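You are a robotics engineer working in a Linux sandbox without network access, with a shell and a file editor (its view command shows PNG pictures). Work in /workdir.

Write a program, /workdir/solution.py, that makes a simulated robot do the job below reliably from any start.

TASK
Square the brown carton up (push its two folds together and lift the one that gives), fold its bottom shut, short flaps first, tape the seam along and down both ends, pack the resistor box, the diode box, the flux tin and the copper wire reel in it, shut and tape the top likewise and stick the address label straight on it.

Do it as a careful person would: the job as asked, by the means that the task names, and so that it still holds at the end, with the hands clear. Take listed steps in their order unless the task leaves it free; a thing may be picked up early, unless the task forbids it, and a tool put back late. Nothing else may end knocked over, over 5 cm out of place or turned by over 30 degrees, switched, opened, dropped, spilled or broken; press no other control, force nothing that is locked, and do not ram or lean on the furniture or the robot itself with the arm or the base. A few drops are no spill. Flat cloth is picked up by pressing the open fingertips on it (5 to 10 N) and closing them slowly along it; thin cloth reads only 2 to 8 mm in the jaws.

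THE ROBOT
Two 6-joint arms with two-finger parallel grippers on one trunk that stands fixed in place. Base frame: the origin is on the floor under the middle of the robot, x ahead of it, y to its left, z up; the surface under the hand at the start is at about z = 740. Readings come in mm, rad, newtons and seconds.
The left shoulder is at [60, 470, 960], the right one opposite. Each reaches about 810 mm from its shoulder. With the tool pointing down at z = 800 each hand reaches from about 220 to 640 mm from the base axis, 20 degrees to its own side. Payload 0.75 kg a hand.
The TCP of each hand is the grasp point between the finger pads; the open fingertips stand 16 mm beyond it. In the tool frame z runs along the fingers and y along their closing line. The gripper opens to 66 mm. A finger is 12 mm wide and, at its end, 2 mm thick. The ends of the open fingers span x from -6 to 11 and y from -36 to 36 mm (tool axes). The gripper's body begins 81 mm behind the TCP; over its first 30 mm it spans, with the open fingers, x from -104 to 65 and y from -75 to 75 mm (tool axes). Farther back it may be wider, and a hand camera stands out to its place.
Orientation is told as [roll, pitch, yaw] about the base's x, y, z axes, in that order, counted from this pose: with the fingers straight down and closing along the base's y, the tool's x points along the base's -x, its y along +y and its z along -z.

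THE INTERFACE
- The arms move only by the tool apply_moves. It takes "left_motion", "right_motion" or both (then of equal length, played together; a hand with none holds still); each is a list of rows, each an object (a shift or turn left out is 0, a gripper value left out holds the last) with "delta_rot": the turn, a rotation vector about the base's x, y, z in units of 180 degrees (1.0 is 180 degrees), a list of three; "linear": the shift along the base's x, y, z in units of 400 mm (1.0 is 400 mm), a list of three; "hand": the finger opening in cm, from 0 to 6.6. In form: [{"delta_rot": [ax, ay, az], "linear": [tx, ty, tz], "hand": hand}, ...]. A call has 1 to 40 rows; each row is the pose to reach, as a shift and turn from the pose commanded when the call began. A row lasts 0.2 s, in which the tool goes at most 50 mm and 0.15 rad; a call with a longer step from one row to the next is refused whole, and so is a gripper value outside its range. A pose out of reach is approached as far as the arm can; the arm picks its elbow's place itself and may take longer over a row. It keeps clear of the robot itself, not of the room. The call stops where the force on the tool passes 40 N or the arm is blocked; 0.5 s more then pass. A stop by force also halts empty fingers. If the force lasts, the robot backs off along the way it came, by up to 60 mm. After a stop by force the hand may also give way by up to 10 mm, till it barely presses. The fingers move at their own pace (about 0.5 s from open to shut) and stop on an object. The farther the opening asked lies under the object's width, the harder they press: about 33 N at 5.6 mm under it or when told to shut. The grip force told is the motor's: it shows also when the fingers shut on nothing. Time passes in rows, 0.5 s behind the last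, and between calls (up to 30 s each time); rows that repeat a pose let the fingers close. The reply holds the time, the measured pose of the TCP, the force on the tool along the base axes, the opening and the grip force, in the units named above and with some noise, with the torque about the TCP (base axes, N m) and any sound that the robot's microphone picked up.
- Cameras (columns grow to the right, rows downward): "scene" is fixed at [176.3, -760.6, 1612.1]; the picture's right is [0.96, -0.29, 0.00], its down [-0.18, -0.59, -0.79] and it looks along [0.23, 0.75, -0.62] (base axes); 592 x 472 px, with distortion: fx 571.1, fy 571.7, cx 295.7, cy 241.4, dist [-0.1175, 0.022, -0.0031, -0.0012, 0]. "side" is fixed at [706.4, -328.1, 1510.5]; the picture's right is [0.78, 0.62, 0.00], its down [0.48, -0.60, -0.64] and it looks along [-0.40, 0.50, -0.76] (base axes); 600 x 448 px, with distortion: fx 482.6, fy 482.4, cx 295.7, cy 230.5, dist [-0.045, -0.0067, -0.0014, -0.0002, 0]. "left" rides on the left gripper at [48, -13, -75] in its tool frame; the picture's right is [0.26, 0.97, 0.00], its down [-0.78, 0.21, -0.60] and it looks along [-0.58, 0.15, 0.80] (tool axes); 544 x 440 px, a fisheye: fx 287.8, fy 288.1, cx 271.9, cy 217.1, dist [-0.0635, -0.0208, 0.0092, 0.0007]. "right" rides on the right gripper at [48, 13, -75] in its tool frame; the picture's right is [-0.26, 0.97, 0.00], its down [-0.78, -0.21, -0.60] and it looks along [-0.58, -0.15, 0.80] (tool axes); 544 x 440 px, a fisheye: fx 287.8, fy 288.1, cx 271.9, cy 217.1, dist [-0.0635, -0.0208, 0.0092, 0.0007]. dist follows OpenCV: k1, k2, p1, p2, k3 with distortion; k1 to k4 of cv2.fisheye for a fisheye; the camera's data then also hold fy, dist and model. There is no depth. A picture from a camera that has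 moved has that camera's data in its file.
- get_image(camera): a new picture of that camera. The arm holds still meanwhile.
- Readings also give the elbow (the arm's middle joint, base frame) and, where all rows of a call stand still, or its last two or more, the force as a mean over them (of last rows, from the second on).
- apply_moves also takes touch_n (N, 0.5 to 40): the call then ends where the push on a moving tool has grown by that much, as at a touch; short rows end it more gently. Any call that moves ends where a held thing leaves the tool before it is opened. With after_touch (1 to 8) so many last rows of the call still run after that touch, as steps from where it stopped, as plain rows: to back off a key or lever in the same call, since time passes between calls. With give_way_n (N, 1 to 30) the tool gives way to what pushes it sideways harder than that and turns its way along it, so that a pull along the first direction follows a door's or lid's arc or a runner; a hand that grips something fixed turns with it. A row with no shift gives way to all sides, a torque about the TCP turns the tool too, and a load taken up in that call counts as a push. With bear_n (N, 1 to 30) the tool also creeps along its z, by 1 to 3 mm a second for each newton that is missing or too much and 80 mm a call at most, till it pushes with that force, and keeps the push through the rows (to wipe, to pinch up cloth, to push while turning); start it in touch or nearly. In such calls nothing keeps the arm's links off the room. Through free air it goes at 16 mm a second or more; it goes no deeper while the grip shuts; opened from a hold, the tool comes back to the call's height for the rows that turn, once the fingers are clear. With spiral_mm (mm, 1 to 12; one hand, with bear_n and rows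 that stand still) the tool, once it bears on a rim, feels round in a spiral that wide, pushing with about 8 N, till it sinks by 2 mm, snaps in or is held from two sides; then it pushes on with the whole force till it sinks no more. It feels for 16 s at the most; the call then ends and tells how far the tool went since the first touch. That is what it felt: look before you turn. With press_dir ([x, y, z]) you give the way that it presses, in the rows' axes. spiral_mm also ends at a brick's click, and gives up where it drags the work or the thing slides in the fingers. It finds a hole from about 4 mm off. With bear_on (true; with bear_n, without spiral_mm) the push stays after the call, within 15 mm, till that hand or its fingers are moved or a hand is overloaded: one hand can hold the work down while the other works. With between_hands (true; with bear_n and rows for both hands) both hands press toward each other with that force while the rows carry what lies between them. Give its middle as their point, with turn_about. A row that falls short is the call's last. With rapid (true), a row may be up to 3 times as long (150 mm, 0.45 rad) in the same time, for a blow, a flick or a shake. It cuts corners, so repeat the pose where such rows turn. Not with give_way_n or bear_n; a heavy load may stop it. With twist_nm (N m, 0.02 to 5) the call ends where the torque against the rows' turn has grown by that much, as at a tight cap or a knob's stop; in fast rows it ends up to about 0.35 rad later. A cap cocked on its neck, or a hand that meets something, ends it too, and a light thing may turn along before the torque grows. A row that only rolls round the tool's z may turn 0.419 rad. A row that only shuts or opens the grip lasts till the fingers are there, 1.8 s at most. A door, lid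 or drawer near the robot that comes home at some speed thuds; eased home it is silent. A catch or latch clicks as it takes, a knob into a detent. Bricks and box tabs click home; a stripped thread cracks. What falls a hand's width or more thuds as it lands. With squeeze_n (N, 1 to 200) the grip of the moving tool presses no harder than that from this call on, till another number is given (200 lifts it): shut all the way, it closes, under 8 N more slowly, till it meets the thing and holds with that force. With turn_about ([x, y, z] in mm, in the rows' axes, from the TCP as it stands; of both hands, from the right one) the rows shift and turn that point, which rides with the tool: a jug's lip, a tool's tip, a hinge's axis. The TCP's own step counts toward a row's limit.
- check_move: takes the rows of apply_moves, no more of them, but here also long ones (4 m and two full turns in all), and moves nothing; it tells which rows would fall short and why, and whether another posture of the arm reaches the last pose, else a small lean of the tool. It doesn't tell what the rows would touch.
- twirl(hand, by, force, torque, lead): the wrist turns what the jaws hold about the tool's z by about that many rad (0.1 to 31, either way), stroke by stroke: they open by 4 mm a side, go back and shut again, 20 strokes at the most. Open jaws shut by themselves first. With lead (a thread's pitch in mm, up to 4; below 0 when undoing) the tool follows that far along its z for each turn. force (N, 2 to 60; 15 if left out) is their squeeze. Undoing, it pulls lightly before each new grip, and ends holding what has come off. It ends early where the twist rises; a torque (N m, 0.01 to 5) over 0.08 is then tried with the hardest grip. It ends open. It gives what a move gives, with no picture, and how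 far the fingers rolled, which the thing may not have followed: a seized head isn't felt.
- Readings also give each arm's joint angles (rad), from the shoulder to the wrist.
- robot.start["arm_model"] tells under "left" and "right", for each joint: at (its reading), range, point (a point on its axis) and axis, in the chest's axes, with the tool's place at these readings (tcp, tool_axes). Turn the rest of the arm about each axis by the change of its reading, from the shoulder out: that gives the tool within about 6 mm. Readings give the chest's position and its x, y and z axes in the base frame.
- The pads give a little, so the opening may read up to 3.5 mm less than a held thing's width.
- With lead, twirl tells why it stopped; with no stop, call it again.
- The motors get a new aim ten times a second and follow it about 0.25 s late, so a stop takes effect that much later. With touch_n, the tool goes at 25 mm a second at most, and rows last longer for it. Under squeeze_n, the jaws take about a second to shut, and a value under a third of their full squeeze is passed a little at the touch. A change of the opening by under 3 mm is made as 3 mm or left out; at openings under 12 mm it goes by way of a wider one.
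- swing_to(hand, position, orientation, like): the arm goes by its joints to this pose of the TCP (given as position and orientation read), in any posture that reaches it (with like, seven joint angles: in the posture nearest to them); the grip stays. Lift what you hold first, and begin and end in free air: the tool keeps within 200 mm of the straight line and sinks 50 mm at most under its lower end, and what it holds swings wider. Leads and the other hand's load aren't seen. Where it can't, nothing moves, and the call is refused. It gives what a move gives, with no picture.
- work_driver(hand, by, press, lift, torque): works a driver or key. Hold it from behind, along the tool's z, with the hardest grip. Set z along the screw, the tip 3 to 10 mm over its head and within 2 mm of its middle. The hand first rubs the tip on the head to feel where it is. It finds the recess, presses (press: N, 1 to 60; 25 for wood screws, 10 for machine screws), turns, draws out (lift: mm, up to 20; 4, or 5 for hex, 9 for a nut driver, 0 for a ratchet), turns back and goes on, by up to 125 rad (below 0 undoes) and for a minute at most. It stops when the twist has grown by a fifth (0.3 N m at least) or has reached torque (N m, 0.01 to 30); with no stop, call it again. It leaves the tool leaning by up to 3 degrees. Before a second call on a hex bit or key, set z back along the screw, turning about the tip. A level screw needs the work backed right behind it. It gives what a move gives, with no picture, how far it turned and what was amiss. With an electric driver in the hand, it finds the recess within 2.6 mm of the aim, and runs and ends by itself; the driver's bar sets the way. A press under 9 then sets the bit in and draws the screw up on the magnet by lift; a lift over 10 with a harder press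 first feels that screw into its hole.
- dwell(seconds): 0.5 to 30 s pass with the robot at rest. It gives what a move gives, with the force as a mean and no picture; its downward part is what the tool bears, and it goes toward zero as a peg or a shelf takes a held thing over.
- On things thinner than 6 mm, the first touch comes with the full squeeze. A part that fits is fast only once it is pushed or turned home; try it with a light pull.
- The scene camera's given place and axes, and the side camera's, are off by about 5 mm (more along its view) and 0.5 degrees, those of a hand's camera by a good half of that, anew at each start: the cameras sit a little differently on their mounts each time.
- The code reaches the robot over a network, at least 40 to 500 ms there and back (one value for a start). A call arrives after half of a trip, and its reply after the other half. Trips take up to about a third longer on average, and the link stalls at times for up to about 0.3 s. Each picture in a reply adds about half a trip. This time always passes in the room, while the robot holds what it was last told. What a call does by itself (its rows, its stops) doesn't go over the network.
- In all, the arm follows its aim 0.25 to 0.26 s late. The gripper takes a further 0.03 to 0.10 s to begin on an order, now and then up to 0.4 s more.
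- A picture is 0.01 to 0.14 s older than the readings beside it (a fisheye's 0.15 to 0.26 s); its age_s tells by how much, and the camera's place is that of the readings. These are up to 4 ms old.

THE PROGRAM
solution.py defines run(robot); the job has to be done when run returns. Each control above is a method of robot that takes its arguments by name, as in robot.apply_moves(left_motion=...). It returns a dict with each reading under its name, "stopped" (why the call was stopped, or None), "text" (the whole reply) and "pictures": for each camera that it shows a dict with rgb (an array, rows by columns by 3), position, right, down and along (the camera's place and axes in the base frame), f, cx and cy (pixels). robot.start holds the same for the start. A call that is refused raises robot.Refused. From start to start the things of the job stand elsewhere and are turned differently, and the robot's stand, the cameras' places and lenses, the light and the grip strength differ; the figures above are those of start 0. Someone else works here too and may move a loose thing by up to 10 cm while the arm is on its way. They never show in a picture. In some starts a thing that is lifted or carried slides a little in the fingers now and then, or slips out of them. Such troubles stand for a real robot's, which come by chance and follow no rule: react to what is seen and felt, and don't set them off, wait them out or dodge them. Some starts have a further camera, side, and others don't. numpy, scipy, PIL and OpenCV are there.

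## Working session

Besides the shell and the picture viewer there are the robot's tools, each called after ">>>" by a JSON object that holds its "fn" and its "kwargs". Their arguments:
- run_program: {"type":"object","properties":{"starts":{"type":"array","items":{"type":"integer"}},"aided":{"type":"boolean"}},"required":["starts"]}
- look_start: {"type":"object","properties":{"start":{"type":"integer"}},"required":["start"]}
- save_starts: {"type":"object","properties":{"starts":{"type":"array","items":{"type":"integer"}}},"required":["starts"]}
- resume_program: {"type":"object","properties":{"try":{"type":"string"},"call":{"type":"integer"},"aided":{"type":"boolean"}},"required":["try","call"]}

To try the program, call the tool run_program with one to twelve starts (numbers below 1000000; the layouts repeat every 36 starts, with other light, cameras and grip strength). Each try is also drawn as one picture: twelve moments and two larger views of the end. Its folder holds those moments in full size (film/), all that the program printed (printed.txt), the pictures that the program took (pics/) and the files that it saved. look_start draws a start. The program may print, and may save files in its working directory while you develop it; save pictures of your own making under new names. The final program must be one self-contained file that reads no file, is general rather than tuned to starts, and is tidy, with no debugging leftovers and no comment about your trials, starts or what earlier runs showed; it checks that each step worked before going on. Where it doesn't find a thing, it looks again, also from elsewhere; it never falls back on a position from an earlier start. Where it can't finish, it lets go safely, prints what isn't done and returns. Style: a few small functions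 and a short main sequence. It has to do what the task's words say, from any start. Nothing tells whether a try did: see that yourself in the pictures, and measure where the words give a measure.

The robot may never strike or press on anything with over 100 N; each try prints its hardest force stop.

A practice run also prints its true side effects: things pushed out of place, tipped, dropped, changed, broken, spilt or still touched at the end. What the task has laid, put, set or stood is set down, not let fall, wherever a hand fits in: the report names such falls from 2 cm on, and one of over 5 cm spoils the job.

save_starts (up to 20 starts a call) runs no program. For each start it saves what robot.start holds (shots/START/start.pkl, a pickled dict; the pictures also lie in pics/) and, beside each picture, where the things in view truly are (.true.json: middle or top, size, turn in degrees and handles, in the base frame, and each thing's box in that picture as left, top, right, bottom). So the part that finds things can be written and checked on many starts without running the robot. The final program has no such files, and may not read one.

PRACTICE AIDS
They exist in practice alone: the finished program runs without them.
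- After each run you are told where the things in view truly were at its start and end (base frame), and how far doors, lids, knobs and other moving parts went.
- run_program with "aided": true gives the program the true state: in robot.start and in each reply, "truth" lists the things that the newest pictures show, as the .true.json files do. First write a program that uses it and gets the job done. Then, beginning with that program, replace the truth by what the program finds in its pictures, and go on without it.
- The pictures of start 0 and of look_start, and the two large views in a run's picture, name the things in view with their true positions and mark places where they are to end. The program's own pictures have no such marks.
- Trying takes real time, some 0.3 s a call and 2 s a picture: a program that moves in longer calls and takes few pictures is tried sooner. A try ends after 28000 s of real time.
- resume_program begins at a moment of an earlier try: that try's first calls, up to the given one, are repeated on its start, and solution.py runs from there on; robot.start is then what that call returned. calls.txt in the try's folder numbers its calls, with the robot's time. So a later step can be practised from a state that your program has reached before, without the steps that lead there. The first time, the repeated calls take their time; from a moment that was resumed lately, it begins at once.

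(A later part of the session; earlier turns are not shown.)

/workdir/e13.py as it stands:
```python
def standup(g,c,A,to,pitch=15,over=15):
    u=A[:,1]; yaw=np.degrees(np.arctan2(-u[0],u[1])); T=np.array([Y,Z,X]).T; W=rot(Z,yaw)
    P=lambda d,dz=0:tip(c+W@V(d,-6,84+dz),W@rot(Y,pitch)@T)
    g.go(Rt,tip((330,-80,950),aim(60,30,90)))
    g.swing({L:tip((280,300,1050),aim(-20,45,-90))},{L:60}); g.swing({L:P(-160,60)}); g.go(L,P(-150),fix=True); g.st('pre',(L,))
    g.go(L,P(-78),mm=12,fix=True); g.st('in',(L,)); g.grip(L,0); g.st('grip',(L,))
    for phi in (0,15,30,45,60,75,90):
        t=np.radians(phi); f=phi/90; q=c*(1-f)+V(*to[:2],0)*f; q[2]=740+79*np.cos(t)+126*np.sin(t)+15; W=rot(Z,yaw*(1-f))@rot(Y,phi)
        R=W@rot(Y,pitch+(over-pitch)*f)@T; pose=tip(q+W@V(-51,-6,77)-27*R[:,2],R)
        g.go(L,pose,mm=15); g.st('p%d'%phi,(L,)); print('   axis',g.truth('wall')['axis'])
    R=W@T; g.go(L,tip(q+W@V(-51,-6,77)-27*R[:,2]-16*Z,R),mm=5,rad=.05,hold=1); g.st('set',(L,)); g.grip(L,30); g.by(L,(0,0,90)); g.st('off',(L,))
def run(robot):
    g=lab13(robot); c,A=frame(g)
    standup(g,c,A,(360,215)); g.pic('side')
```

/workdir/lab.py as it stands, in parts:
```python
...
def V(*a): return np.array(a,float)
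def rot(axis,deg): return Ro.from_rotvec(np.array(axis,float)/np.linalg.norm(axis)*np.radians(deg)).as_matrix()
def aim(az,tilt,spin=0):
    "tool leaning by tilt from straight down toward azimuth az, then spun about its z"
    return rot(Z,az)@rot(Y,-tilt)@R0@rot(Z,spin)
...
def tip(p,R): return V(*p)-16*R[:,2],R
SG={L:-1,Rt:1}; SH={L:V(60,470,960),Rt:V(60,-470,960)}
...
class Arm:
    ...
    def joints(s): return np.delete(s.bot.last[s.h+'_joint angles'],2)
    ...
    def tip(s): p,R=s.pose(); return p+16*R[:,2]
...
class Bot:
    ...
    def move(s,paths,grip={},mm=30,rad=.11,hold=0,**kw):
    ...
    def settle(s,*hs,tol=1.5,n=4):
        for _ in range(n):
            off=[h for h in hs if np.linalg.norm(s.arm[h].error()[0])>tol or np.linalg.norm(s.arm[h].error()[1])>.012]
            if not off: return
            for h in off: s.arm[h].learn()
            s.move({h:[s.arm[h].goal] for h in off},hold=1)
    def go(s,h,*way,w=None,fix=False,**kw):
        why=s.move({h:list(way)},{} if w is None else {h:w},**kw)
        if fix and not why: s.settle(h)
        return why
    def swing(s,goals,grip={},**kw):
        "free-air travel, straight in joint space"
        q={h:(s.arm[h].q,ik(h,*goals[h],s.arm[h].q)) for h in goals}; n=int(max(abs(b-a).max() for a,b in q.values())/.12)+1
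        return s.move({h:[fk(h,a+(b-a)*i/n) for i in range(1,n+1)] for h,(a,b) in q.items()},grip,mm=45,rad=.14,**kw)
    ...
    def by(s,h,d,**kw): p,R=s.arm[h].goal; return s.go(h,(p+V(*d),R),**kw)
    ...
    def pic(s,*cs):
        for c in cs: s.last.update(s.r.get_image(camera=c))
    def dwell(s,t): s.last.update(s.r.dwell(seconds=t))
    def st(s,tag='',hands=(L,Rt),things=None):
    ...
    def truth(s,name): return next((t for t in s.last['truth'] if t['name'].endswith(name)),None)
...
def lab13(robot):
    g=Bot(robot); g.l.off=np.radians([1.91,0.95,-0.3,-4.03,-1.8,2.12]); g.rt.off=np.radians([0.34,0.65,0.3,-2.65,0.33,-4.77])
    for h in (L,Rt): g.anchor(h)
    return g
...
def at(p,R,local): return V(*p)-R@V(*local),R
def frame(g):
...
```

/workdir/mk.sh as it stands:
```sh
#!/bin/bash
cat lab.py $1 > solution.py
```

>>> {"fn": "resume_program", "kwargs": {"try": "030_start13", "call": 45, "aided": true}}

```text
start 13: the program ran to its end; ended at 100 s after 20 calls; force stops 0; side effects: none; picture: runs/035_start13/film.png
truly, at the start (base frame, mm): resistor box middle [296.0, 14.0, 755.0], turned 74.0 degrees; brown carton inside top [395.0, 345.0, 818.0], turned -90.0 degrees; diode box middle [450.0, 29.0, 754.0], turned 63.0 degrees; flux tin middle [406.0, -80.0, 753.0], turned -90.0 degrees; copper wire reel middle [320.0, -96.0, 756.0], turned -90.0 degrees; address label middle [545.0, -25.0, 815.0], turned -90.0 degrees; brown carton left bottom flap middle [355.0, 380.0, 748.0], turned to 0.0 degrees (shut 90.0, open 0.0); brown carton front bottom flap middle [351.0, 345.0, 742.0], turned to 0.0 degrees (shut 90.0, open 0.0); brown carton left wall middle [440.0, 380.0, 748.0], turned to 2.0 degrees (shut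 90.0, open 0.0); brown carton back bottom flap middle [351.0, 195.0, 751.0], turned to 0.0 degrees (shut 90.0, open 0.0); brown carton right bottom flap middle [355.0, 160.0, 744.0], turned to -0.0 degrees (shut 90.0, open 0.0); red tape gun middle [443.0, 550.0, 769.0], turned 0.0 degrees; brown carton left top flap middle [525.0, 380.0, 748.0], turned to 0.0 degrees (shut 90.0, open 0.0); black banana plug middle [329.0, -191.0, 746.0], turned 90.0 degrees; brown carton front top flap middle [529.0, 345.0, 742.0], turned to 0.0 degrees (shut 90.0, open 0.0); brown carton back wall middle [440.0, 195.0, 751.0], turned to 178.0 degrees (shut 90.0, open 0.0)
truly, at the end (base frame, mm): brown carton middle [273.0, 222.0, 866.0], turned -89.0 degrees; resistor box middle [296.0, 14.0, 755.0], turned 74.0 degrees; brown carton inside top [350.0, 224.0, 911.0], turned -89.0 degrees; diode box middle [450.0, 29.0, 754.0], turned 63.0 degrees; flux tin middle [406.0, -80.0, 753.0], turned -90.0 degrees; copper wire reel middle [320.0, -96.0, 756.0], turned -90.0 degrees; address label middle [545.0, -25.0, 815.0], turned -90.0 degrees; brown carton back bottom flap middle [426.0, 210.0, 955.0], turned to 1.0 degrees (shut 90.0, open 0.0); brown carton right bottom flap middle [352.0, 104.0, 951.0], turned to -0.0 degrees (shut 90.0, open 0.0); brown carton left bottom flap middle [348.0, 328.0, 951.0], turned to 0.0 degrees (shut 90.0, open 0.0); brown carton front bottom flap middle [274.0, 222.0, 955.0], turned to 0.5 degrees (shut 90.0, open 0.0); brown carton back wall middle [427.0, 210.0, 866.0], turned to 96.0 degrees (shut 90.0, open 0.0); brown carton right wall middle [352.0, 104.0, 866.0], turned to 84.0 degrees (shut 90.0, open 0.0); brown carton left wall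 middle [348.0, 328.0, 866.0], turned to 84.0 degrees (shut 90.0, open 0.0); black banana plug middle [329.0, -191.0, 746.0], turned 90.0 degrees; blue banana plug middle [391.0, -188.0, 746.0], turned 90.0 degrees
truly, parts that move: brown carton left bottom flap turns from 90 (shut) to 0 (open) degrees: 0 at the start, 0 to 0 on the way, 0 at the end; brown carton front bottom flap turns from 90 (shut) to 0 (open) degrees: 0 at the start, 0 to 0.5 on the way, 0.5 at the end; brown carton left wall turns from 90 (shut) to 0 (open) degrees: 2 at the start, 2 to 85.1 on the way, 84 at the end; brown carton back bottom flap turns from 90 (shut) to 0 (open) degrees: 0 at the start, -7.1 to 1 on the way, 1 at the end; brown carton right bottom flap turns from 90 (shut) to 0 (open) degrees: -0 at the start, -0 to -0 on the way, -0 at the end; brown carton left top flap turns from 90 (shut) to 0 (open) degrees: 0 at the start, 0 to 0 on the way, 0 at the end; brown carton front top flap turns from 90 (shut) to 0 (open) degrees: 0 at the start, 0 to 0 on the way, 0 at the end; brown carton back wall turns from 90 (shut) to 0 (open) degrees: 178 at the start, 94.9 to 178 on the way, 96 at the end
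STOP stopped in row 26 (left hand): the arm was blocked (upper arm on something outside); the commanded pose is now the measured one
pre t82 |l 230,226,904 e1,0,-1 F-1,-2,1 w60 | [carton 381,222,742 y-96.0 t0] lw85@393,327,819 rw85@368,105,818
in t84 |l 302,218,903 e0,1,0 F-1,3,2 w60 | [carton 381,222,742 y-96.0 t0] lw85@393,327,819 rw85@368,105,818
grip t85 |l 302,217,903 e0,1,0 F0,2,0 w3 | [carton 376,223,745 y-96.0 t3] bb-7 lw84@392,327,821 rw84@368,105,821
p0 t86 |l 303,217,919 e0,1,0 F0,-2,-4 w3 | [carton 363,225,756 y-96.0 t8] bb-4 lw84@386,328,832 rw84@361,105,831
   axis [-0.98, 0.11, 0.14]
p15 t88 |l 324,215,964 e0,0,1 F0,0,-4 w2 | [carton 335,229,791 y-95.0 t24] bb-4 lw84@376,330,861 rw84@355,108,860
   axis [-0.91, 0.08, 0.41]
p30 t90 |l 347,211,994 e1,0,3 F-1,2,-4 w2 | [carton 302,229,827 y-94.0 t43] bb-1 lw84@362,330,882 rw84@345,107,883
   axis [-0.73, 0.06, 0.68]
p45 t91 |l 375,209,1013 e0,0,1 F-3,4,-3 w2 | [carton 286,228,862 y-93.0 t58] bb-1 lw84@357,330,903 rw84@345,106,904
   axis [-0.53, 0.04, 0.84]
p60 t92 |l 400,209,1011 e1,-1,1 F-5,3,-3 w2 | [carton 274,227,889 y-92.0 t73] bb-1 lw84@351,330,910 rw84@344,106,912
   axis [-0.3, 0.02, 0.95]
p75 t94 |l 424,208,993 e1,0,0 F-6,4,-4 w2 | [carton 270,225,906 y-91.0 t87] bb-1 lw84@347,328,909 rw84@345,105,911
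   axis [-0.04, 0.01, 1.0]
p90 t95 |l 443,210,958 e1,-1,0 F-6,3,-4 w2 | [carton 270,224,912 y-89.0 t102] bb-2 lw84@344,329,896 rw84@346,105,898
   axis [0.21, 0.01, 0.98]
set t97 |l 436,209,946 e1,0,-3 F5,-4,4 w2 | [carton 278,223,869 y-89.0 t91] bb1 lw84@352,328,868 rw84@356,104,868
off t100 |l 436,209,1033 e1,0,0 F-4,3,-3 w30 | [carton 273,222,866 y-89.0 t90] bb1 lw84@348,328,866 rw84@352,104,866
```

```bash
cd /workdir
tail -2 runs/035_start13/calls.txt
cat >> lab.py <<'E'
def see(g,*cams):
    d={}
    for c in cams: g.pic(c); d.update({t['name'].replace('brown carton ',''):t for t in g.last['truth']})
    return d
E
cat > e14.py <<'E'
def shorts(g,c,u,top=47,angs=(0,20,40,60,75,90,105,120,132,140)):
    yaw=np.degrees(np.arctan2(-u[0],u[1])); W=rot(Z,yaw)
    def P(al,off=5):
        a=np.radians(al); r=np.interp(al,(0,60,135),(62,58,45)); o={}
        for h in (L,Rt):
            n=SG[h]*W[:,1]; R=W@(aim(-90,np.interp(al,(0,90),(40,15)),-90) if h==L else aim(np.interp(al,(0,90),(80,68)),np.interp(al,(0,100),(45,27)),90))
            o[h]=[tip(c-110*n+top*Z+r*(n*np.sin(a)+Z*np.cos(a))+off*(Z*np.sin(a)-n*np.cos(a)),R)]
        return o
    g.go(L,(g.l.goal[0]+30*Z,g.l.goal[1]),tip((350,380,1050),aim(-90,40,-90)),w=0)
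    g.swing({h:p[0] for h,p in P(0,35).items()},{L:0,Rt:0}); g.move(P(0,15)); g.settle(L,Rt)
    for al in angs: g.move(P(al),mm=8,hold=1); g.st('a%d'%al)
    g.move({h:[P(a,8)[h][0] for a in (120,105,90,75,60)] for h in (L,Rt)},mm=8); g.st('back')
    g.move({h:[(g.arm[h].goal[0]+V(0,-60*SG[h],40),g.arm[h].goal[1])] for h in (L,Rt)}); g.st('off')
def run(robot):
    g=lab13(robot); d=see(g,'scene','side'); print([(k,v.get('pivot'),v.get('axis')) for k,v in d.items() if 'bottom' in k])
    shorts(g,V(350,216,866),V(0.03,1,0)); g.pic('side')
E
./mk.sh e14.py
```

```text
64 99.8 s apply_moves
65 99.9 s get_image
```

>>> {"fn": "resume_program", "kwargs": {"try": "035_start13", "call": 65, "aided": true}}

```text
start 13: the program ran to its end; ended at 128 s after 22 calls; force stops 0; side effects: none; picture: runs/036_start13/film.png
truly, at the start (base frame, mm): resistor box middle [296.0, 14.0, 755.0], turned 74.0 degrees; brown carton inside top [395.0, 345.0, 818.0], turned -90.0 degrees; diode box middle [450.0, 29.0, 754.0], turned 63.0 degrees; flux tin middle [406.0, -80.0, 753.0], turned -90.0 degrees; copper wire reel middle [320.0, -96.0, 756.0], turned -90.0 degrees; address label middle [545.0, -25.0, 815.0], turned -90.0 degrees; brown carton left bottom flap middle [355.0, 380.0, 748.0], turned to 0.0 degrees (shut 90.0, open 0.0); brown carton front bottom flap middle [351.0, 345.0, 742.0], turned to 0.0 degrees (shut 90.0, open 0.0); brown carton left wall middle [440.0, 380.0, 748.0], turned to 2.0 degrees (shut 90.0, open 0.0); brown carton back bottom flap middle [351.0, 195.0, 751.0], turned to 0.0 degrees (shut 90.0, open 0.0); brown carton right bottom flap middle [355.0, 160.0, 744.0], turned to -0.0 degrees (shut 90.0, open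 0.0); red tape gun middle [443.0, 550.0, 769.0], turned 0.0 degrees; brown carton left top flap middle [525.0, 380.0, 748.0], turned to 0.0 degrees (shut 90.0, open 0.0); black banana plug middle [329.0, -191.0, 746.0], turned 90.0 degrees; brown carton front top flap middle [529.0, 345.0, 742.0], turned to 0.0 degrees (shut 90.0, open 0.0); brown carton back wall middle [440.0, 195.0, 751.0], turned to 178.0 degrees (shut 90.0, open 0.0)
truly, at the end (base frame, mm): brown carton middle [273.0, 225.0, 866.0], turned -90.0 degrees; resistor box middle [296.0, 14.0, 755.0], turned 74.0 degrees; brown carton inside top [350.0, 225.0, 911.0], turned -90.0 degrees; diode box middle [450.0, 29.0, 754.0], turned 63.0 degrees; flux tin middle [406.0, -80.0, 753.0], turned -90.0 degrees; copper wire reel middle [320.0, -96.0, 756.0], turned -90.0 degrees; address label middle [545.0, -25.0, 815.0], turned -90.0 degrees; brown carton left bottom flap middle [349.0, 299.0, 929.0], turned to 66.1 degrees (shut 90.0, open 0.0); brown carton right bottom flap middle [351.0, 142.0, 933.0], turned to 58.7 degrees (shut 90.0, open 0.0); brown carton left wall middle [350.0, 333.0, 866.0], turned to 87.4 degrees (shut 90.0, open 0.0); brown carton right wall middle [350.0, 110.0, 866.0], turned to 87.4 degrees (shut 90.0, open 0.0); brown carton front bottom flap middle [272.0, 225.0, 955.0], turned to -1.5 degrees (shut 90.0, open 0.0); brown carton back bottom flap middle [428.0, 218.0, 955.0], turned to -1.4 degrees (shut 90.0, open 0.0); brown carton back wall middle [427.0, 218.0, 866.0], turned to 92.6 degrees (shut 90.0, open 0.0); brown carton left top flap middle [350.0, 333.0, 782.0], turned to 0.0 degrees (shut 90.0, open 0.0); brown carton right top flap middle [350.0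, 110.0, 782.0], turned to -0.0 degrees (shut 90.0, open 0.0)
truly, parts that move: brown carton left bottom flap turns from 90 (shut) to 0 (open) degrees: 0 at the start, 0 to 127 on the way, 66.1 at the end; brown carton front bottom flap turns from 90 (shut) to 0 (open) degrees: 0 at the start, -2.7 to 0.5 on the way, -1.5 at the end; brown carton left wall turns from 90 (shut) to 0 (open) degrees: 2 at the start, 2 to 87.4 on the way, 87.4 at the end; brown carton back bottom flap turns from 90 (shut) to 0 (open) degrees: 0 at the start, -7.1 to 1 on the way, -1.4 at the end; brown carton right bottom flap turns from 90 (shut) to 0 (open) degrees: -0 at the start, -0 to 106.4 on the way, 58.7 at the end; brown carton left top flap turns from 90 (shut) to 0 (open) degrees: 0 at the start, 0 to 0 on the way, 0 at the end; brown carton front top flap turns from 90 (shut) to 0 (open) degrees: 0 at the start, 0 to 0 on the way, 0 at the end; brown carton back wall turns from 90 (shut) to 0 (open) degrees: 178 at the start, 92.6 to 178 on the way, 92.6 at the end
 bb1 lb1 lw83@348,329,866 rb1 rw83@352,106,866
a20 t112 |l 354,313,973 e-1,-3,-1 F-1,6,0 w0 |r 351,120,974 e-4,2,-2 F-5,-12,-1 w0 | [carton 274,226,866 y-89.0 t90] lb17 lw83@350,330,866 rb18 rw83@352,106,866
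a40 t114 |l 353,294,963 e-1,-3,-1 F-5,5,2 w0 |r 354,137,965 e-6,4,-3 F-6,-14,0 w0 | [carton 275,226,866 y-89.0 t90] bb-1 fb-1 lb36 lw83@350,330,866 rb35 rw83@353,106,866
a60 t115 |l 354,281,949 e-2,-3,-3 F-4,4,3 w0 |r 353,151,954 e-5,3,-7 F-6,-13,0 w0 | [carton 275,226,866 y-89.0 t90] bb-2 fb-2 lb54 lw85@351,332,866 rb51 rw85@352,108,866
a75 t116 |l 353,275,937 e-1,-1,-5 F-4,4,4 w0 |r 351,159,944 e-3,0,-12 F-4,-12,2 w0 | [carton 274,226,866 y-90.0 t90] bb-1 fb-2 lb66 lw86@350,333,866 rb61 rw86@351,109,866
UNREACH right [345.18 151.77 932.02] [1.14 1.13 0.2  0.01 1.31 1.55]
a90 t118 |l 353,271,923 e-1,2,-5 F-3,1,4 w0 |r 348,160,926 e0,-1,-8 F-2,-5,2 w0 | [carton 273,225,866 y-90.0 t90] bb-1 fb-1 lb79 lw87@349,333,866 rb78 rw87@350,110,866
UNREACH right [345.23 150.46 925.56] [1.14 1.14 0.2  0.01 1.32 1.55]
UNREACH right [345.27 149.16 919.09] [1.14 1.15 0.2  0.01 1.33 1.55]
a105 t119 |l 351,273,907 e0,3,-2 F1,-3,5 w0 |r 347,158,910 e2,-2,-5 F2,5,5 w0 | [carton 273,225,866 y-90.0 t90] bb-1 fb-1 lb95 lw87@349,333,866 rb95 rw87@349,110,866
a120 t120 |l 351,279,896 e1,3,-2 F1,-4,4 w0 |r 346,154,909 e2,-4,-16 F5,14,4 w0 | [carton 272,225,866 y-90.0 t90] bb-1 fb-1 lb107 lw87@349,334,866 rb96 rw87@349,110,866
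a132 t121 |l 351,285,888 e1,4,-2 F1,-4,4 w0 |r 345,149,905 e3,-5,-19 F5,16,6 w0 | [carton 272,225,866 y-90.0 t90] bb-1 fb-1 lb117 lw87@349,334,866 rb102 rw87@349,110,866
a140 t122 |l 352,291,882 e1,2,0 F1,-3,4 w0 |r 345,145,903 e3,-6,-21 F6,16,6 w0 | [carton 272,225,866 y-90.0 t90] bb-1 fb-2 lb127 lw87@350,333,867 rb106 rw87@349,109,866
UNREACH right [345.3  149.94 921.99] [1.14 1.14 0.2  0.01 1.33 1.55]
UNREACH right [345.24 150.85 928.51] [1.14 1.13 0.2  0.01 1.32 1.55]
UNREACH right [345.18 151.77 935.02] [1.14 1.12 0.2  0.01 1.32 1.55]
STOP right hand out of reach, approached as far as the arm can: row 5 (row 5: the arm is stretched; short by 4.0 mm and 0.0 rad)
UNREACH right [347.06 148.22 924.72] [1.13 1.11 0.24 0.01 1.3  1.55]
back t126 |l 353,275,908 e0,0,0 F0,-1,0 w0 |r 350,154,909 e0,1,2 F0,0,-2 w0 | [carton 274,226,866 y-90.0 t90] bb-1 fb-1 lb94 lw87@351,334,866 rb89 rw87@351,111,866
off t127 |l 352,336,947 e0,0,1 F0,0,-3 w0 |r 350,95,952 e1,0,-1 F4,10,2 w0 | [carton 273,225,866 y-90.0 t90] bb-1 fb-1 lb66 lw87@350,333,866 rb58 rw87@350,110,866
```

```bash
cd /workdir; tail -1 runs/036_start13/calls.txt
cat > e15.py <<'E'
def run(robot):
    g=lab13(robot); g.go(Rt,tip((330,-60,1000),aim(60,40,90)))
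    H=V(350,331,913); R=aim(0,0)
    def P(inn,z,w): return tip(H+V(0,-inn+w/2,z),R)
    def ang(): g.pic('side') if not g.truth('left bottom flap') else 0; return g.truth('left bottom flap')['now']
    g.go(L,(g.l.goal[0]+V(0,0,70),g.l.goal[1])); g.swing({L:P(48,60,60)},{L:60}); g.settle(L); g.pic('side')
    for inn,d,w,hold in ((45,45,60,0),(45,45,60,12),(28,50,42,0),(16,55,28,0),(6,55,14,0)):
        g.go(L,P(48,10,60),P(48,-20,60),P(45,-45,60),mm=12,w=60); a=ang()
        if inn<45: g.go(L,P(inn,-d,w),w=w,hold=3)
        if hold: g.dwell(hold)
        b=ang(); g.st('deep',(L,))
        if inn<45: g.go(L,P(45,-45,60),w=60,hold=2)
        g.go(L,P(48,-20,60),P(48,0,60),P(48,35,60),mm=4,hold=1); print(inn,hold,a,b,'rest',ang())
E
./mk.sh e15.py
```

```text
87 127.6 s get_image
```

>>> {"fn": "resume_program", "kwargs": {"try": "036_start13", "call": 87, "aided": true}}

```text
start 13: the program ran to its end; ended at 198 s after 27 calls; force stops 0; side effects: none; picture: runs/037_start13/film.png
truly, at the start (base frame, mm): resistor box middle [296.0, 14.0, 755.0], turned 74.0 degrees; brown carton inside top [395.0, 345.0, 818.0], turned -90.0 degrees; diode box middle [450.0, 29.0, 754.0], turned 63.0 degrees; flux tin middle [406.0, -80.0, 753.0], turned -90.0 degrees; copper wire reel middle [320.0, -96.0, 756.0], turned -90.0 degrees; address label middle [545.0, -25.0, 815.0], turned -90.0 degrees; brown carton left bottom flap middle [355.0, 380.0, 748.0], turned to 0.0 degrees (shut 90.0, open 0.0); brown carton front bottom flap middle [351.0, 345.0, 742.0], turned to 0.0 degrees (shut 90.0, open 0.0); brown carton left wall middle [440.0, 380.0, 748.0], turned to 2.0 degrees (shut 90.0, open 0.0); brown carton back bottom flap middle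 [351.0, 195.0, 751.0], turned to 0.0 degrees (shut 90.0, open 0.0); brown carton right bottom flap middle [355.0, 160.0, 744.0], turned to -0.0 degrees (shut 90.0, open 0.0); red tape gun middle [443.0, 550.0, 769.0], turned 0.0 degrees; brown carton left top flap middle [525.0, 380.0, 748.0], turned to 0.0 degrees (shut 90.0, open 0.0); black banana plug middle [329.0, -191.0, 746.0], turned 90.0 degrees; brown carton front top flap middle [529.0, 345.0, 742.0], turned to 0.0 degrees (shut 90.0, open 0.0); brown carton back wall middle [440.0, 195.0, 751.0], turned to 178.0 degrees (shut 90.0, open 0.0)
truly, at the end (base frame, mm): brown carton middle [285.0, 220.0, 866.0], turned -82.0 degrees; resistor box middle [296.0, 14.0, 755.0], turned 74.0 degrees; brown carton inside top [361.0, 231.0, 911.0], turned -82.0 degrees; diode box middle [450.0, 29.0, 754.0], turned 63.0 degrees; flux tin middle [406.0, -80.0, 753.0], turned -90.0 degrees; copper wire reel middle [320.0, -96.0, 756.0], turned -90.0 degrees; address label middle [545.0, -25.0, 815.0], turned -90.0 degrees; brown carton left bottom flap middle [349.0, 301.0, 911.0], turned to 93.3 degrees (shut 90.0, open 0.0); brown carton left wall middle [346.0, 339.0, 866.0], turned to 87.6 degrees (shut 90.0, open 0.0); brown carton front bottom flap middle [284.0, 220.0, 955.0], turned to -1.3 degrees (shut 90.0, open 0.0); brown carton back bottom flap middle [437.0, 236.0, 955.0], turned to 1.2 degrees (shut 90.0, open 0.0); brown carton back wall middle [438.0, 236.0, 866.0], turned to 92.4 degrees (shut 90.0, open 0.0); brown carton right bottom flap middle [373.0, 150.0, 933.0], turned to 58.1 degrees (shut 90.0, open 0.0); brown carton left top flap middle [346.0, 339.0, 782.0], turned to -0.0 degrees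 (shut 90.0, open 0.0); brown carton front top flap middle [285.0, 220.0, 778.0], turned to 0.2 degrees (shut 90.0, open 0.0); brown carton right wall middle [377.0, 117.0, 866.0], turned to 87.6 degrees (shut 90.0, open 0.0)
truly, parts that move: brown carton left bottom flap turns from 90 (shut) to 0 (open) degrees: 0 at the start, 0 to 170 on the way, 93.3 at the end; brown carton front bottom flap turns from 90 (shut) to 0 (open) degrees: 0 at the start, -2.7 to 0.5 on the way, -1.3 at the end; brown carton left wall turns from 90 (shut) to 0 (open) degrees: 2 at the start, 2 to 91.1 on the way, 87.6 at the end; brown carton back bottom flap turns from 90 (shut) to 0 (open) degrees: 0 at the start, -2.2 to 4.3 on the way, 1.2 at the end; brown carton right bottom flap turns from 90 (shut) to 0 (open) degrees: -0 at the start, -0 to 106.4 on the way, 58.1 at the end; brown carton left top flap turns from 90 (shut) to 0 (open) degrees: 0 at the start, 0 to 0 on the way, -0 at the end; brown carton front top flap turns from 90 (shut) to 0 (open) degrees: 0 at the start, -0.7 to 1.3 on the way, 0.2 at the end; brown carton back wall turns from 90 (shut) to 0 (open) degrees: 178 at the start, 88.9 to 178 on the way, 92.4 at the end
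deep t141 |l 351,315,871 e-1,1,-3 F1,-1,6 w60 | [carton 273,225,866 y-90.0 t90] bb-1 fb-1 ft1 lb130 lw87@350,334,866 rb58
45 0 130.1 130.1 rest 70.5
deep t162 |l 351,316,871 e-1,0,-3 F0,-1,9 w61 | [carton 273,230,866 y-90.0 t90] bb-1 fb-1 ft1 lb128 lw87@350,339,866 rb58
45 12 127.9 128.0 rest 76.4
deep t171 |l 355,318,868 e-5,6,-5 F3,-4,14 w41 | [carton 276,226,868 y-89.0 t90] bt2 fb-1 lb138 lw89@351,338,866 rb58
28 0 127.5 138.5 rest 79.6
deep t181 |l 357,323,867 e-6,6,-9 F3,-4,19 w26 | [carton 286,217,869 y-86.0 t90] bb3 bt5 fb-1 lb152 lw90@355,335,866 rb58
16 0 128.4 152.8 rest 86.0
deep t191 |l 357,327,867 e-7,5,-9 F3,-3,18 w13 | [carton 294,210,870 y-82.0 t90] bb4 bt5 fb-1 lb170 lw91@354,333,866 rb58
6 0 127.8 170.0 rest 93.3
```

```bash
cd /workdir
cat > e16.py <<'E'
def crease(g,c,W,s,w=10):
    R=W@aim(0,10); P=lambda inn,z:tip(c+W@V(22,s*(109.5-inn),47+z),R)
    g.swing({L:P(12,100)},{L:66}); g.go(L,P(12,55),fix=True); g.go(L,P(8,10),P(3,-27),mm=10,hold=1); g.st('down',(L,))
    g.go(L,P(max(3,(w-8)/2),-27),w=w,hold=5); g.st('shut',(L,)); g.go(L,P(3,-27),w=66,hold=3); g.go(L,P(8,0),P(10,25),mm=5); g.go(L,P(10,100)); g.st('rest',(L,))
def longs(g,c,W,yh=-25):
    RR=W@aim(75,55,15); RL=W@aim(-110,30,-110)
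    def P(al,off=6,slide=0):
        a=np.radians(al); r=np.interp(al,(0,90),(60,52)); d=lambda s,y:c+W@V(s*(75-r*np.sin(a)+off*np.cos(a))+slide*(s<0),y,51+r*np.cos(a)+off*np.sin(a))
        return {L:[tip(d(1,yh+45),RL)],Rt:[at(d(-1,yh),RR,(9,-27,16))]}
    g.swing({h:(p[0][0]+50*Z,p[0][1]) for h,p in P(0,35).items()},{L:0,Rt:50}); g.move(P(0,20)); g.settle(L,Rt); print(g.l.joints(),g.rt.joints(),RR)
    for al in (0,10,20,35,50,70,90): g.move(P(al,5),mm=8,hold=1); g.st('a%d'%al)
    g.rt.push=V(0,0,-5); g.move(P(90,4,50),mm=8,hold=1); g.st('over')
    g.by(L,(0,30,60)); g.st('left off')
def run(robot):
    g=lab13(robot); g.pic('side'); g.go(Rt,tip((300,-40,1020),aim(60,50,60))); g.go(L,(g.l.goal[0]+V(0,0,70),g.l.goal[1]))
    c=V(350,221.5,866); W=np.eye(3)
    crease(g,c,W,1); crease(g,c,W,-1,31); c,A=frame(g); print(c,A[:,1]); longs(g,c,W); g.pic('side')
E
./mk.sh e16.py; python3 -c "
from lab import *
print(aim(75,55,15)); print(aim(75,55,9));print(aim(75,55,0))"
```

```text
[[-0.39 -0.89  0.21]
 [-0.47  0.39  0.79]
 [-0.79  0.21 -0.57]]
[[-0.3  -0.93  0.21]
 [-0.51  0.34  0.79]
 [-0.81  0.13 -0.57]]
[[-0.15 -0.97  0.21]
 [-0.55  0.26  0.79]
 [-0.82  0.   -0.57]]
```

```bash
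cd /workdir; sed -i 's/RR=W@aim(75,55,15)/RR=W@aim(80,45,0)/; s/yh=-25/yh=-55/; s/yh+45/yh+70/; s/print(g.l.joints(),g.rt.joints(),RR)/print(g.l.joints(),g.rt.joints())/' e16.py; ./mk.sh e16.py
```

```text
(no output)
```

>>> {"fn": "resume_program", "kwargs": {"try": "036_start13", "call": 87, "aided": true}}

```text
start 13: the program ran to its end; ended at 188 s after 41 calls; force stops 2, the hardest at 40 N; side effects: pc carton front bottom is still touched; picture: runs/038_start13/film.png
truly, at the start (base frame, mm): resistor box middle [296.0, 14.0, 755.0], turned 74.0 degrees; brown carton inside top [395.0, 345.0, 818.0], turned -90.0 degrees; diode box middle [450.0, 29.0, 754.0], turned 63.0 degrees; flux tin middle [406.0, -80.0, 753.0], turned -90.0 degrees; copper wire reel middle [320.0, -96.0, 756.0], turned -90.0 degrees; address label middle [545.0, -25.0, 815.0], turned -90.0 degrees; brown carton left bottom flap middle [355.0, 380.0, 748.0], turned to 0.0 degrees (shut 90.0, open 0.0); brown carton front bottom flap middle [351.0, 345.0, 742.0], turned to 0.0 degrees (shut 90.0, open 0.0); brown carton left wall middle [440.0, 380.0, 748.0], turned to 2.0 degrees (shut 90.0, open 0.0); brown carton back bottom flap middle [351.0, 195.0, 751.0], turned to 0.0 degrees (shut 90.0, open 0.0); brown carton right bottom flap middle [355.0, 160.0, 744.0], turned to -0.0 degrees (shut 90.0, open 0.0); red tape gun middle [443.0, 550.0, 769.0], turned 0.0 degrees; brown carton left top flap middle [525.0, 380.0, 748.0], turned to 0.0 degrees (shut 90.0, open 0.0); black banana plug middle [329.0, -191.0, 746.0], turned 90.0 degrees; brown carton front top flap middle [529.0, 345.0, 742.0], turned to 0.0 degrees (shut 90.0, open 0.0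); brown carton back wall middle [440.0, 195.0, 751.0], turned to 178.0 degrees (shut 90.0, open 0.0)
truly, at the end (base frame, mm): brown carton middle [233.0, 235.0, 869.0], turned -71.0 degrees; resistor box middle [296.0, 14.0, 755.0], turned 74.0 degrees; brown carton inside top [306.0, 260.0, 912.0], turned -71.0 degrees; diode box middle [450.0, 29.0, 754.0], turned 63.0 degrees; flux tin middle [406.0, -80.0, 753.0], turned -90.0 degrees; copper wire reel middle [320.0, -96.0, 756.0], turned -90.0 degrees; address label middle [545.0, -25.0, 815.0], turned -90.0 degrees; brown carton front bottom flap middle [244.0, 239.0, 956.0], turned to 16.1 degrees (shut 90.0, open 0.0); brown carton back bottom flap middle [381.0, 279.0, 956.0], turned to 0.6 degrees (shut 90.0, open 0.0); brown carton right bottom flap middle [333.0, 186.0, 926.0], turned to 72.3 degrees (shut 90.0, open 0.0); brown carton back wall middle [380.0, 278.0, 867.0], turned to 92.6 degrees (shut 90.0, open 0.0); brown carton left bottom flap middle [282.0, 326.0, 912.0], turned to 92.9 degrees (shut 90.0, open 0.0); brown carton right wall middle [342.0, 151.0, 868.0], turned to 87.4 degrees (shut 90.0, open 0.0); brown carton left wall middle [271.0, 362.0, 867.0], turned to 87.4 degrees (shut 90.0, open 0.0); brown carton front top flap middle [233.0, 235.0, 780.0], turned to 1.1 degrees (shut 90.0, open 0.0); brown carton right top flap middle [341.0, 150.0, 783.0], turned to -0.0 degrees (shut 90.0, open 0.0)
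truly, parts that move: brown carton left bottom flap turns from 90 (shut) to 0 (open) degrees: 0 at the start, 0 to 164.2 on the way, 92.9 at the end; brown carton front bottom flap turns from 90 (shut) to 0 (open) degrees: 0 at the start, -1.5 to 17.6 on the way, 16.1 at the end; brown carton left wall turns from 90 (shut) to 0 (open) degrees: 2 at the start, 2 to 89.6 on the way, 87.4 at the end; brown carton back bottom flap turns from 90 (shut) to 0 (open) degrees: 0 at the start, -1.4 to 8.2 on the way, 0.6 at the end; brown carton right bottom flap turns from 90 (shut) to 0 (open) degrees: -0 at the start, -0 to 131.1 on the way, 72.3 at the end; brown carton left top flap turns from 90 (shut) to 0 (open) degrees: 0 at the start, 0 to 0 on the way, 0 at the end; brown carton front top flap turns from 90 (shut) to 0 (open) degrees: 0 at the start, 0 to 6 on the way, 1.1 at the end; brown carton back wall turns from 90 (shut) to 0 (open) degrees: 178 at the start, 90.4 to 178 on the way, 92.6 at the end
353,113,866
down t156 |l 372,116,890 e0,-1,-4 F0,0,6 w66 | [carton 276,228,866 y-89.0 t90] bb-1 fb-1 ft1 lb93 rb120 rw87@353,113,866
STOP stopped in row 4 (left hand): the held thing left the tool; the commanded pose is now the measured one
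shut t159 |l 370,124,888 e0,0,0 F2,-2,-1 w30 | [carton 272,225,866 y-88.0 t90] bb-1 fb-1 ft1 lb93 rb131 rw88@352,113,866
rest t165 |l 372,122,1012 e0,0,1 F-1,0,-3 w66 | [carton 272,217,866 y-89.0 t90] bb-1 fb-1 lb93 lw87@346,327,866 rb72 rw87@351,103,866
[348.5 215.  866. ] [-0.02  1.    0.  ]
[0.29 0.3  1.48 0.61 1.43 0.17] [ 1.29  0.57  1.13  0.16  0.64 -0.08]
a0 t171 |l 430,229,977 e-1,1,0 F8,-2,2 w0 |r 243,173,986 e1,-2,-2 F-4,-10,0 w50 | [carton 262,216,866 y-82.0 t90] fb1 ft1 lb93 lw87@323,334,866 rb72 rw87@353,112,867
a10 t172 |l 422,231,976 e-4,-1,0 F9,-1,1 w0 |r 248,174,985 e5,-3,-3 F-7,-9,-2 w50 | [carton 257,215,866 y-75.0 t90] bb3 fb5 ft1 lb93 lw88@303,341,866 rb72 rw88@360,124,866
a20 t174 |l 415,233,974 e-6,-3,-1 F11,0,2 w0 |r 253,175,985 e10,-4,-5 F-7,-10,0 w49 | [carton 254,213,866 y-73.0 t90] bb7 fb10 ft1 lb93 lw89@295,342,866 rb72 rw89@360,128,867
a35 t175 |l 409,238,971 e-13,-8,-5 F18,2,5 w0 |r 252,179,984 e25,-7,-11 F-14,-15,2 w48 | [carton 246,214,866 y-66.0 t90] bb8 fb10 ft2 lb93 lw89@271,347,866 rb72 rw89@362,143,867
a50 t176 |l 406,242,968 e-21,-12,-12 F27,5,10 w0 |r 249,184,984 e38,-12,-20 F-20,-19,9 w46 | [carton 241,219,866 y-67.0 t90] bb6 fb12 ft3 lb93 lw89@268,351,866 rb72 rw89@356,145,867
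a70 t178 |l 403,245,956 e-27,-15,-16 F33,8,15 w0 |r 246,188,982 e49,-17,-35 F-22,-16,17 w45 | [carton 234,222,866 y-68.0 t90] bb3 bt-2 fb16 ft6 lb93 lw87@264,353,866 rb73 rw87@348,146,866
STOP stopped in row 4 (left hand): the force on the tool passed its limit at 40 N (the readings are from after the stop); the commanded pose is now the measured one
a90 t181 |l 406,247,947 e0,0,0 F3,0,0 w0 |r 242,193,985 e1,-1,-1 F2,7,0 w50 | [carton 234,229,867 y-71.0 t90] bb1 bt1 fb15 ft1 lb93 lw88@271,358,866 rb72 rw88@344,146,869
STOP stopped in row 12 (right hand): the force on the tool passed its limit at 40 N (the readings are from after the stop); the commanded pose is now the measured one
over t186 |l 409,250,945 e0,0,0 F3,0,0 w0 |r 245,197,986 e0,1,-2 F2,5,-1 w46 | [carton 233,235,868 y-71.0 t90] fb16 lb92 lw87@271,363,867 rb73 rw87@343,151,868
left off t187 |l 409,281,1004 e0,0,2 F0,0,-4 w0 |r 245,197,986 e0,1,-2 F1,6,-1 w46 | [carton 233,235,869 y-71.0 t91] fb16 ft1 lb92 lw87@271,362,867 rb72 rw87@343,151,868
```

```bash
cd /workdir; ls; wc -l *.py
```

```text
an1.py
an10.py
an2.py
an3.py
an4.py
an5.py
an6.py
an7.py
an8.py
an9.py
ba1.pkl
ba13.pkl
ba6.pkl
bb1.pkl
bb13.pkl
bb6.pkl
calib.py
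cam.py
e1.py
e10.py
e11.py
e12.py
e13.py
e14.py
e15.py
e16.py
e2.py
e3.py
e4.py
e5.py
e6.py
e7.py
e8.py
e9.py
lab.py
last.py
lay.py
mk.sh
mont.py
pics
runs
shots
solution.py
start0
tr.py
up.py
v
   31 an1.py
   10 an10.py
   36 an2.py
   39 an3.py
   30 an4.py
   20 an5.py
   14 an6.py
   10 an7.py
   16 an8.py
   17 an9.py
   55 calib.py
   48 cam.py
   20 e1.py
   26 e10.py
   19 e11.py
    7 e12.py
   14 e13.py
   16 e14.py
   13 e15.py
   17 e16.py
   32 e2.py
   17 e3.py
    5 e4.py
   17 e5.py
   12 e6.py
   34 e7.py
   16 e8.py
   36 e9.py
  174 lab.py
   10 last.py
   23 lay.py
   12 mont.py
  191 solution.py
    8 tr.py
    6 up.py
 1051 total
```

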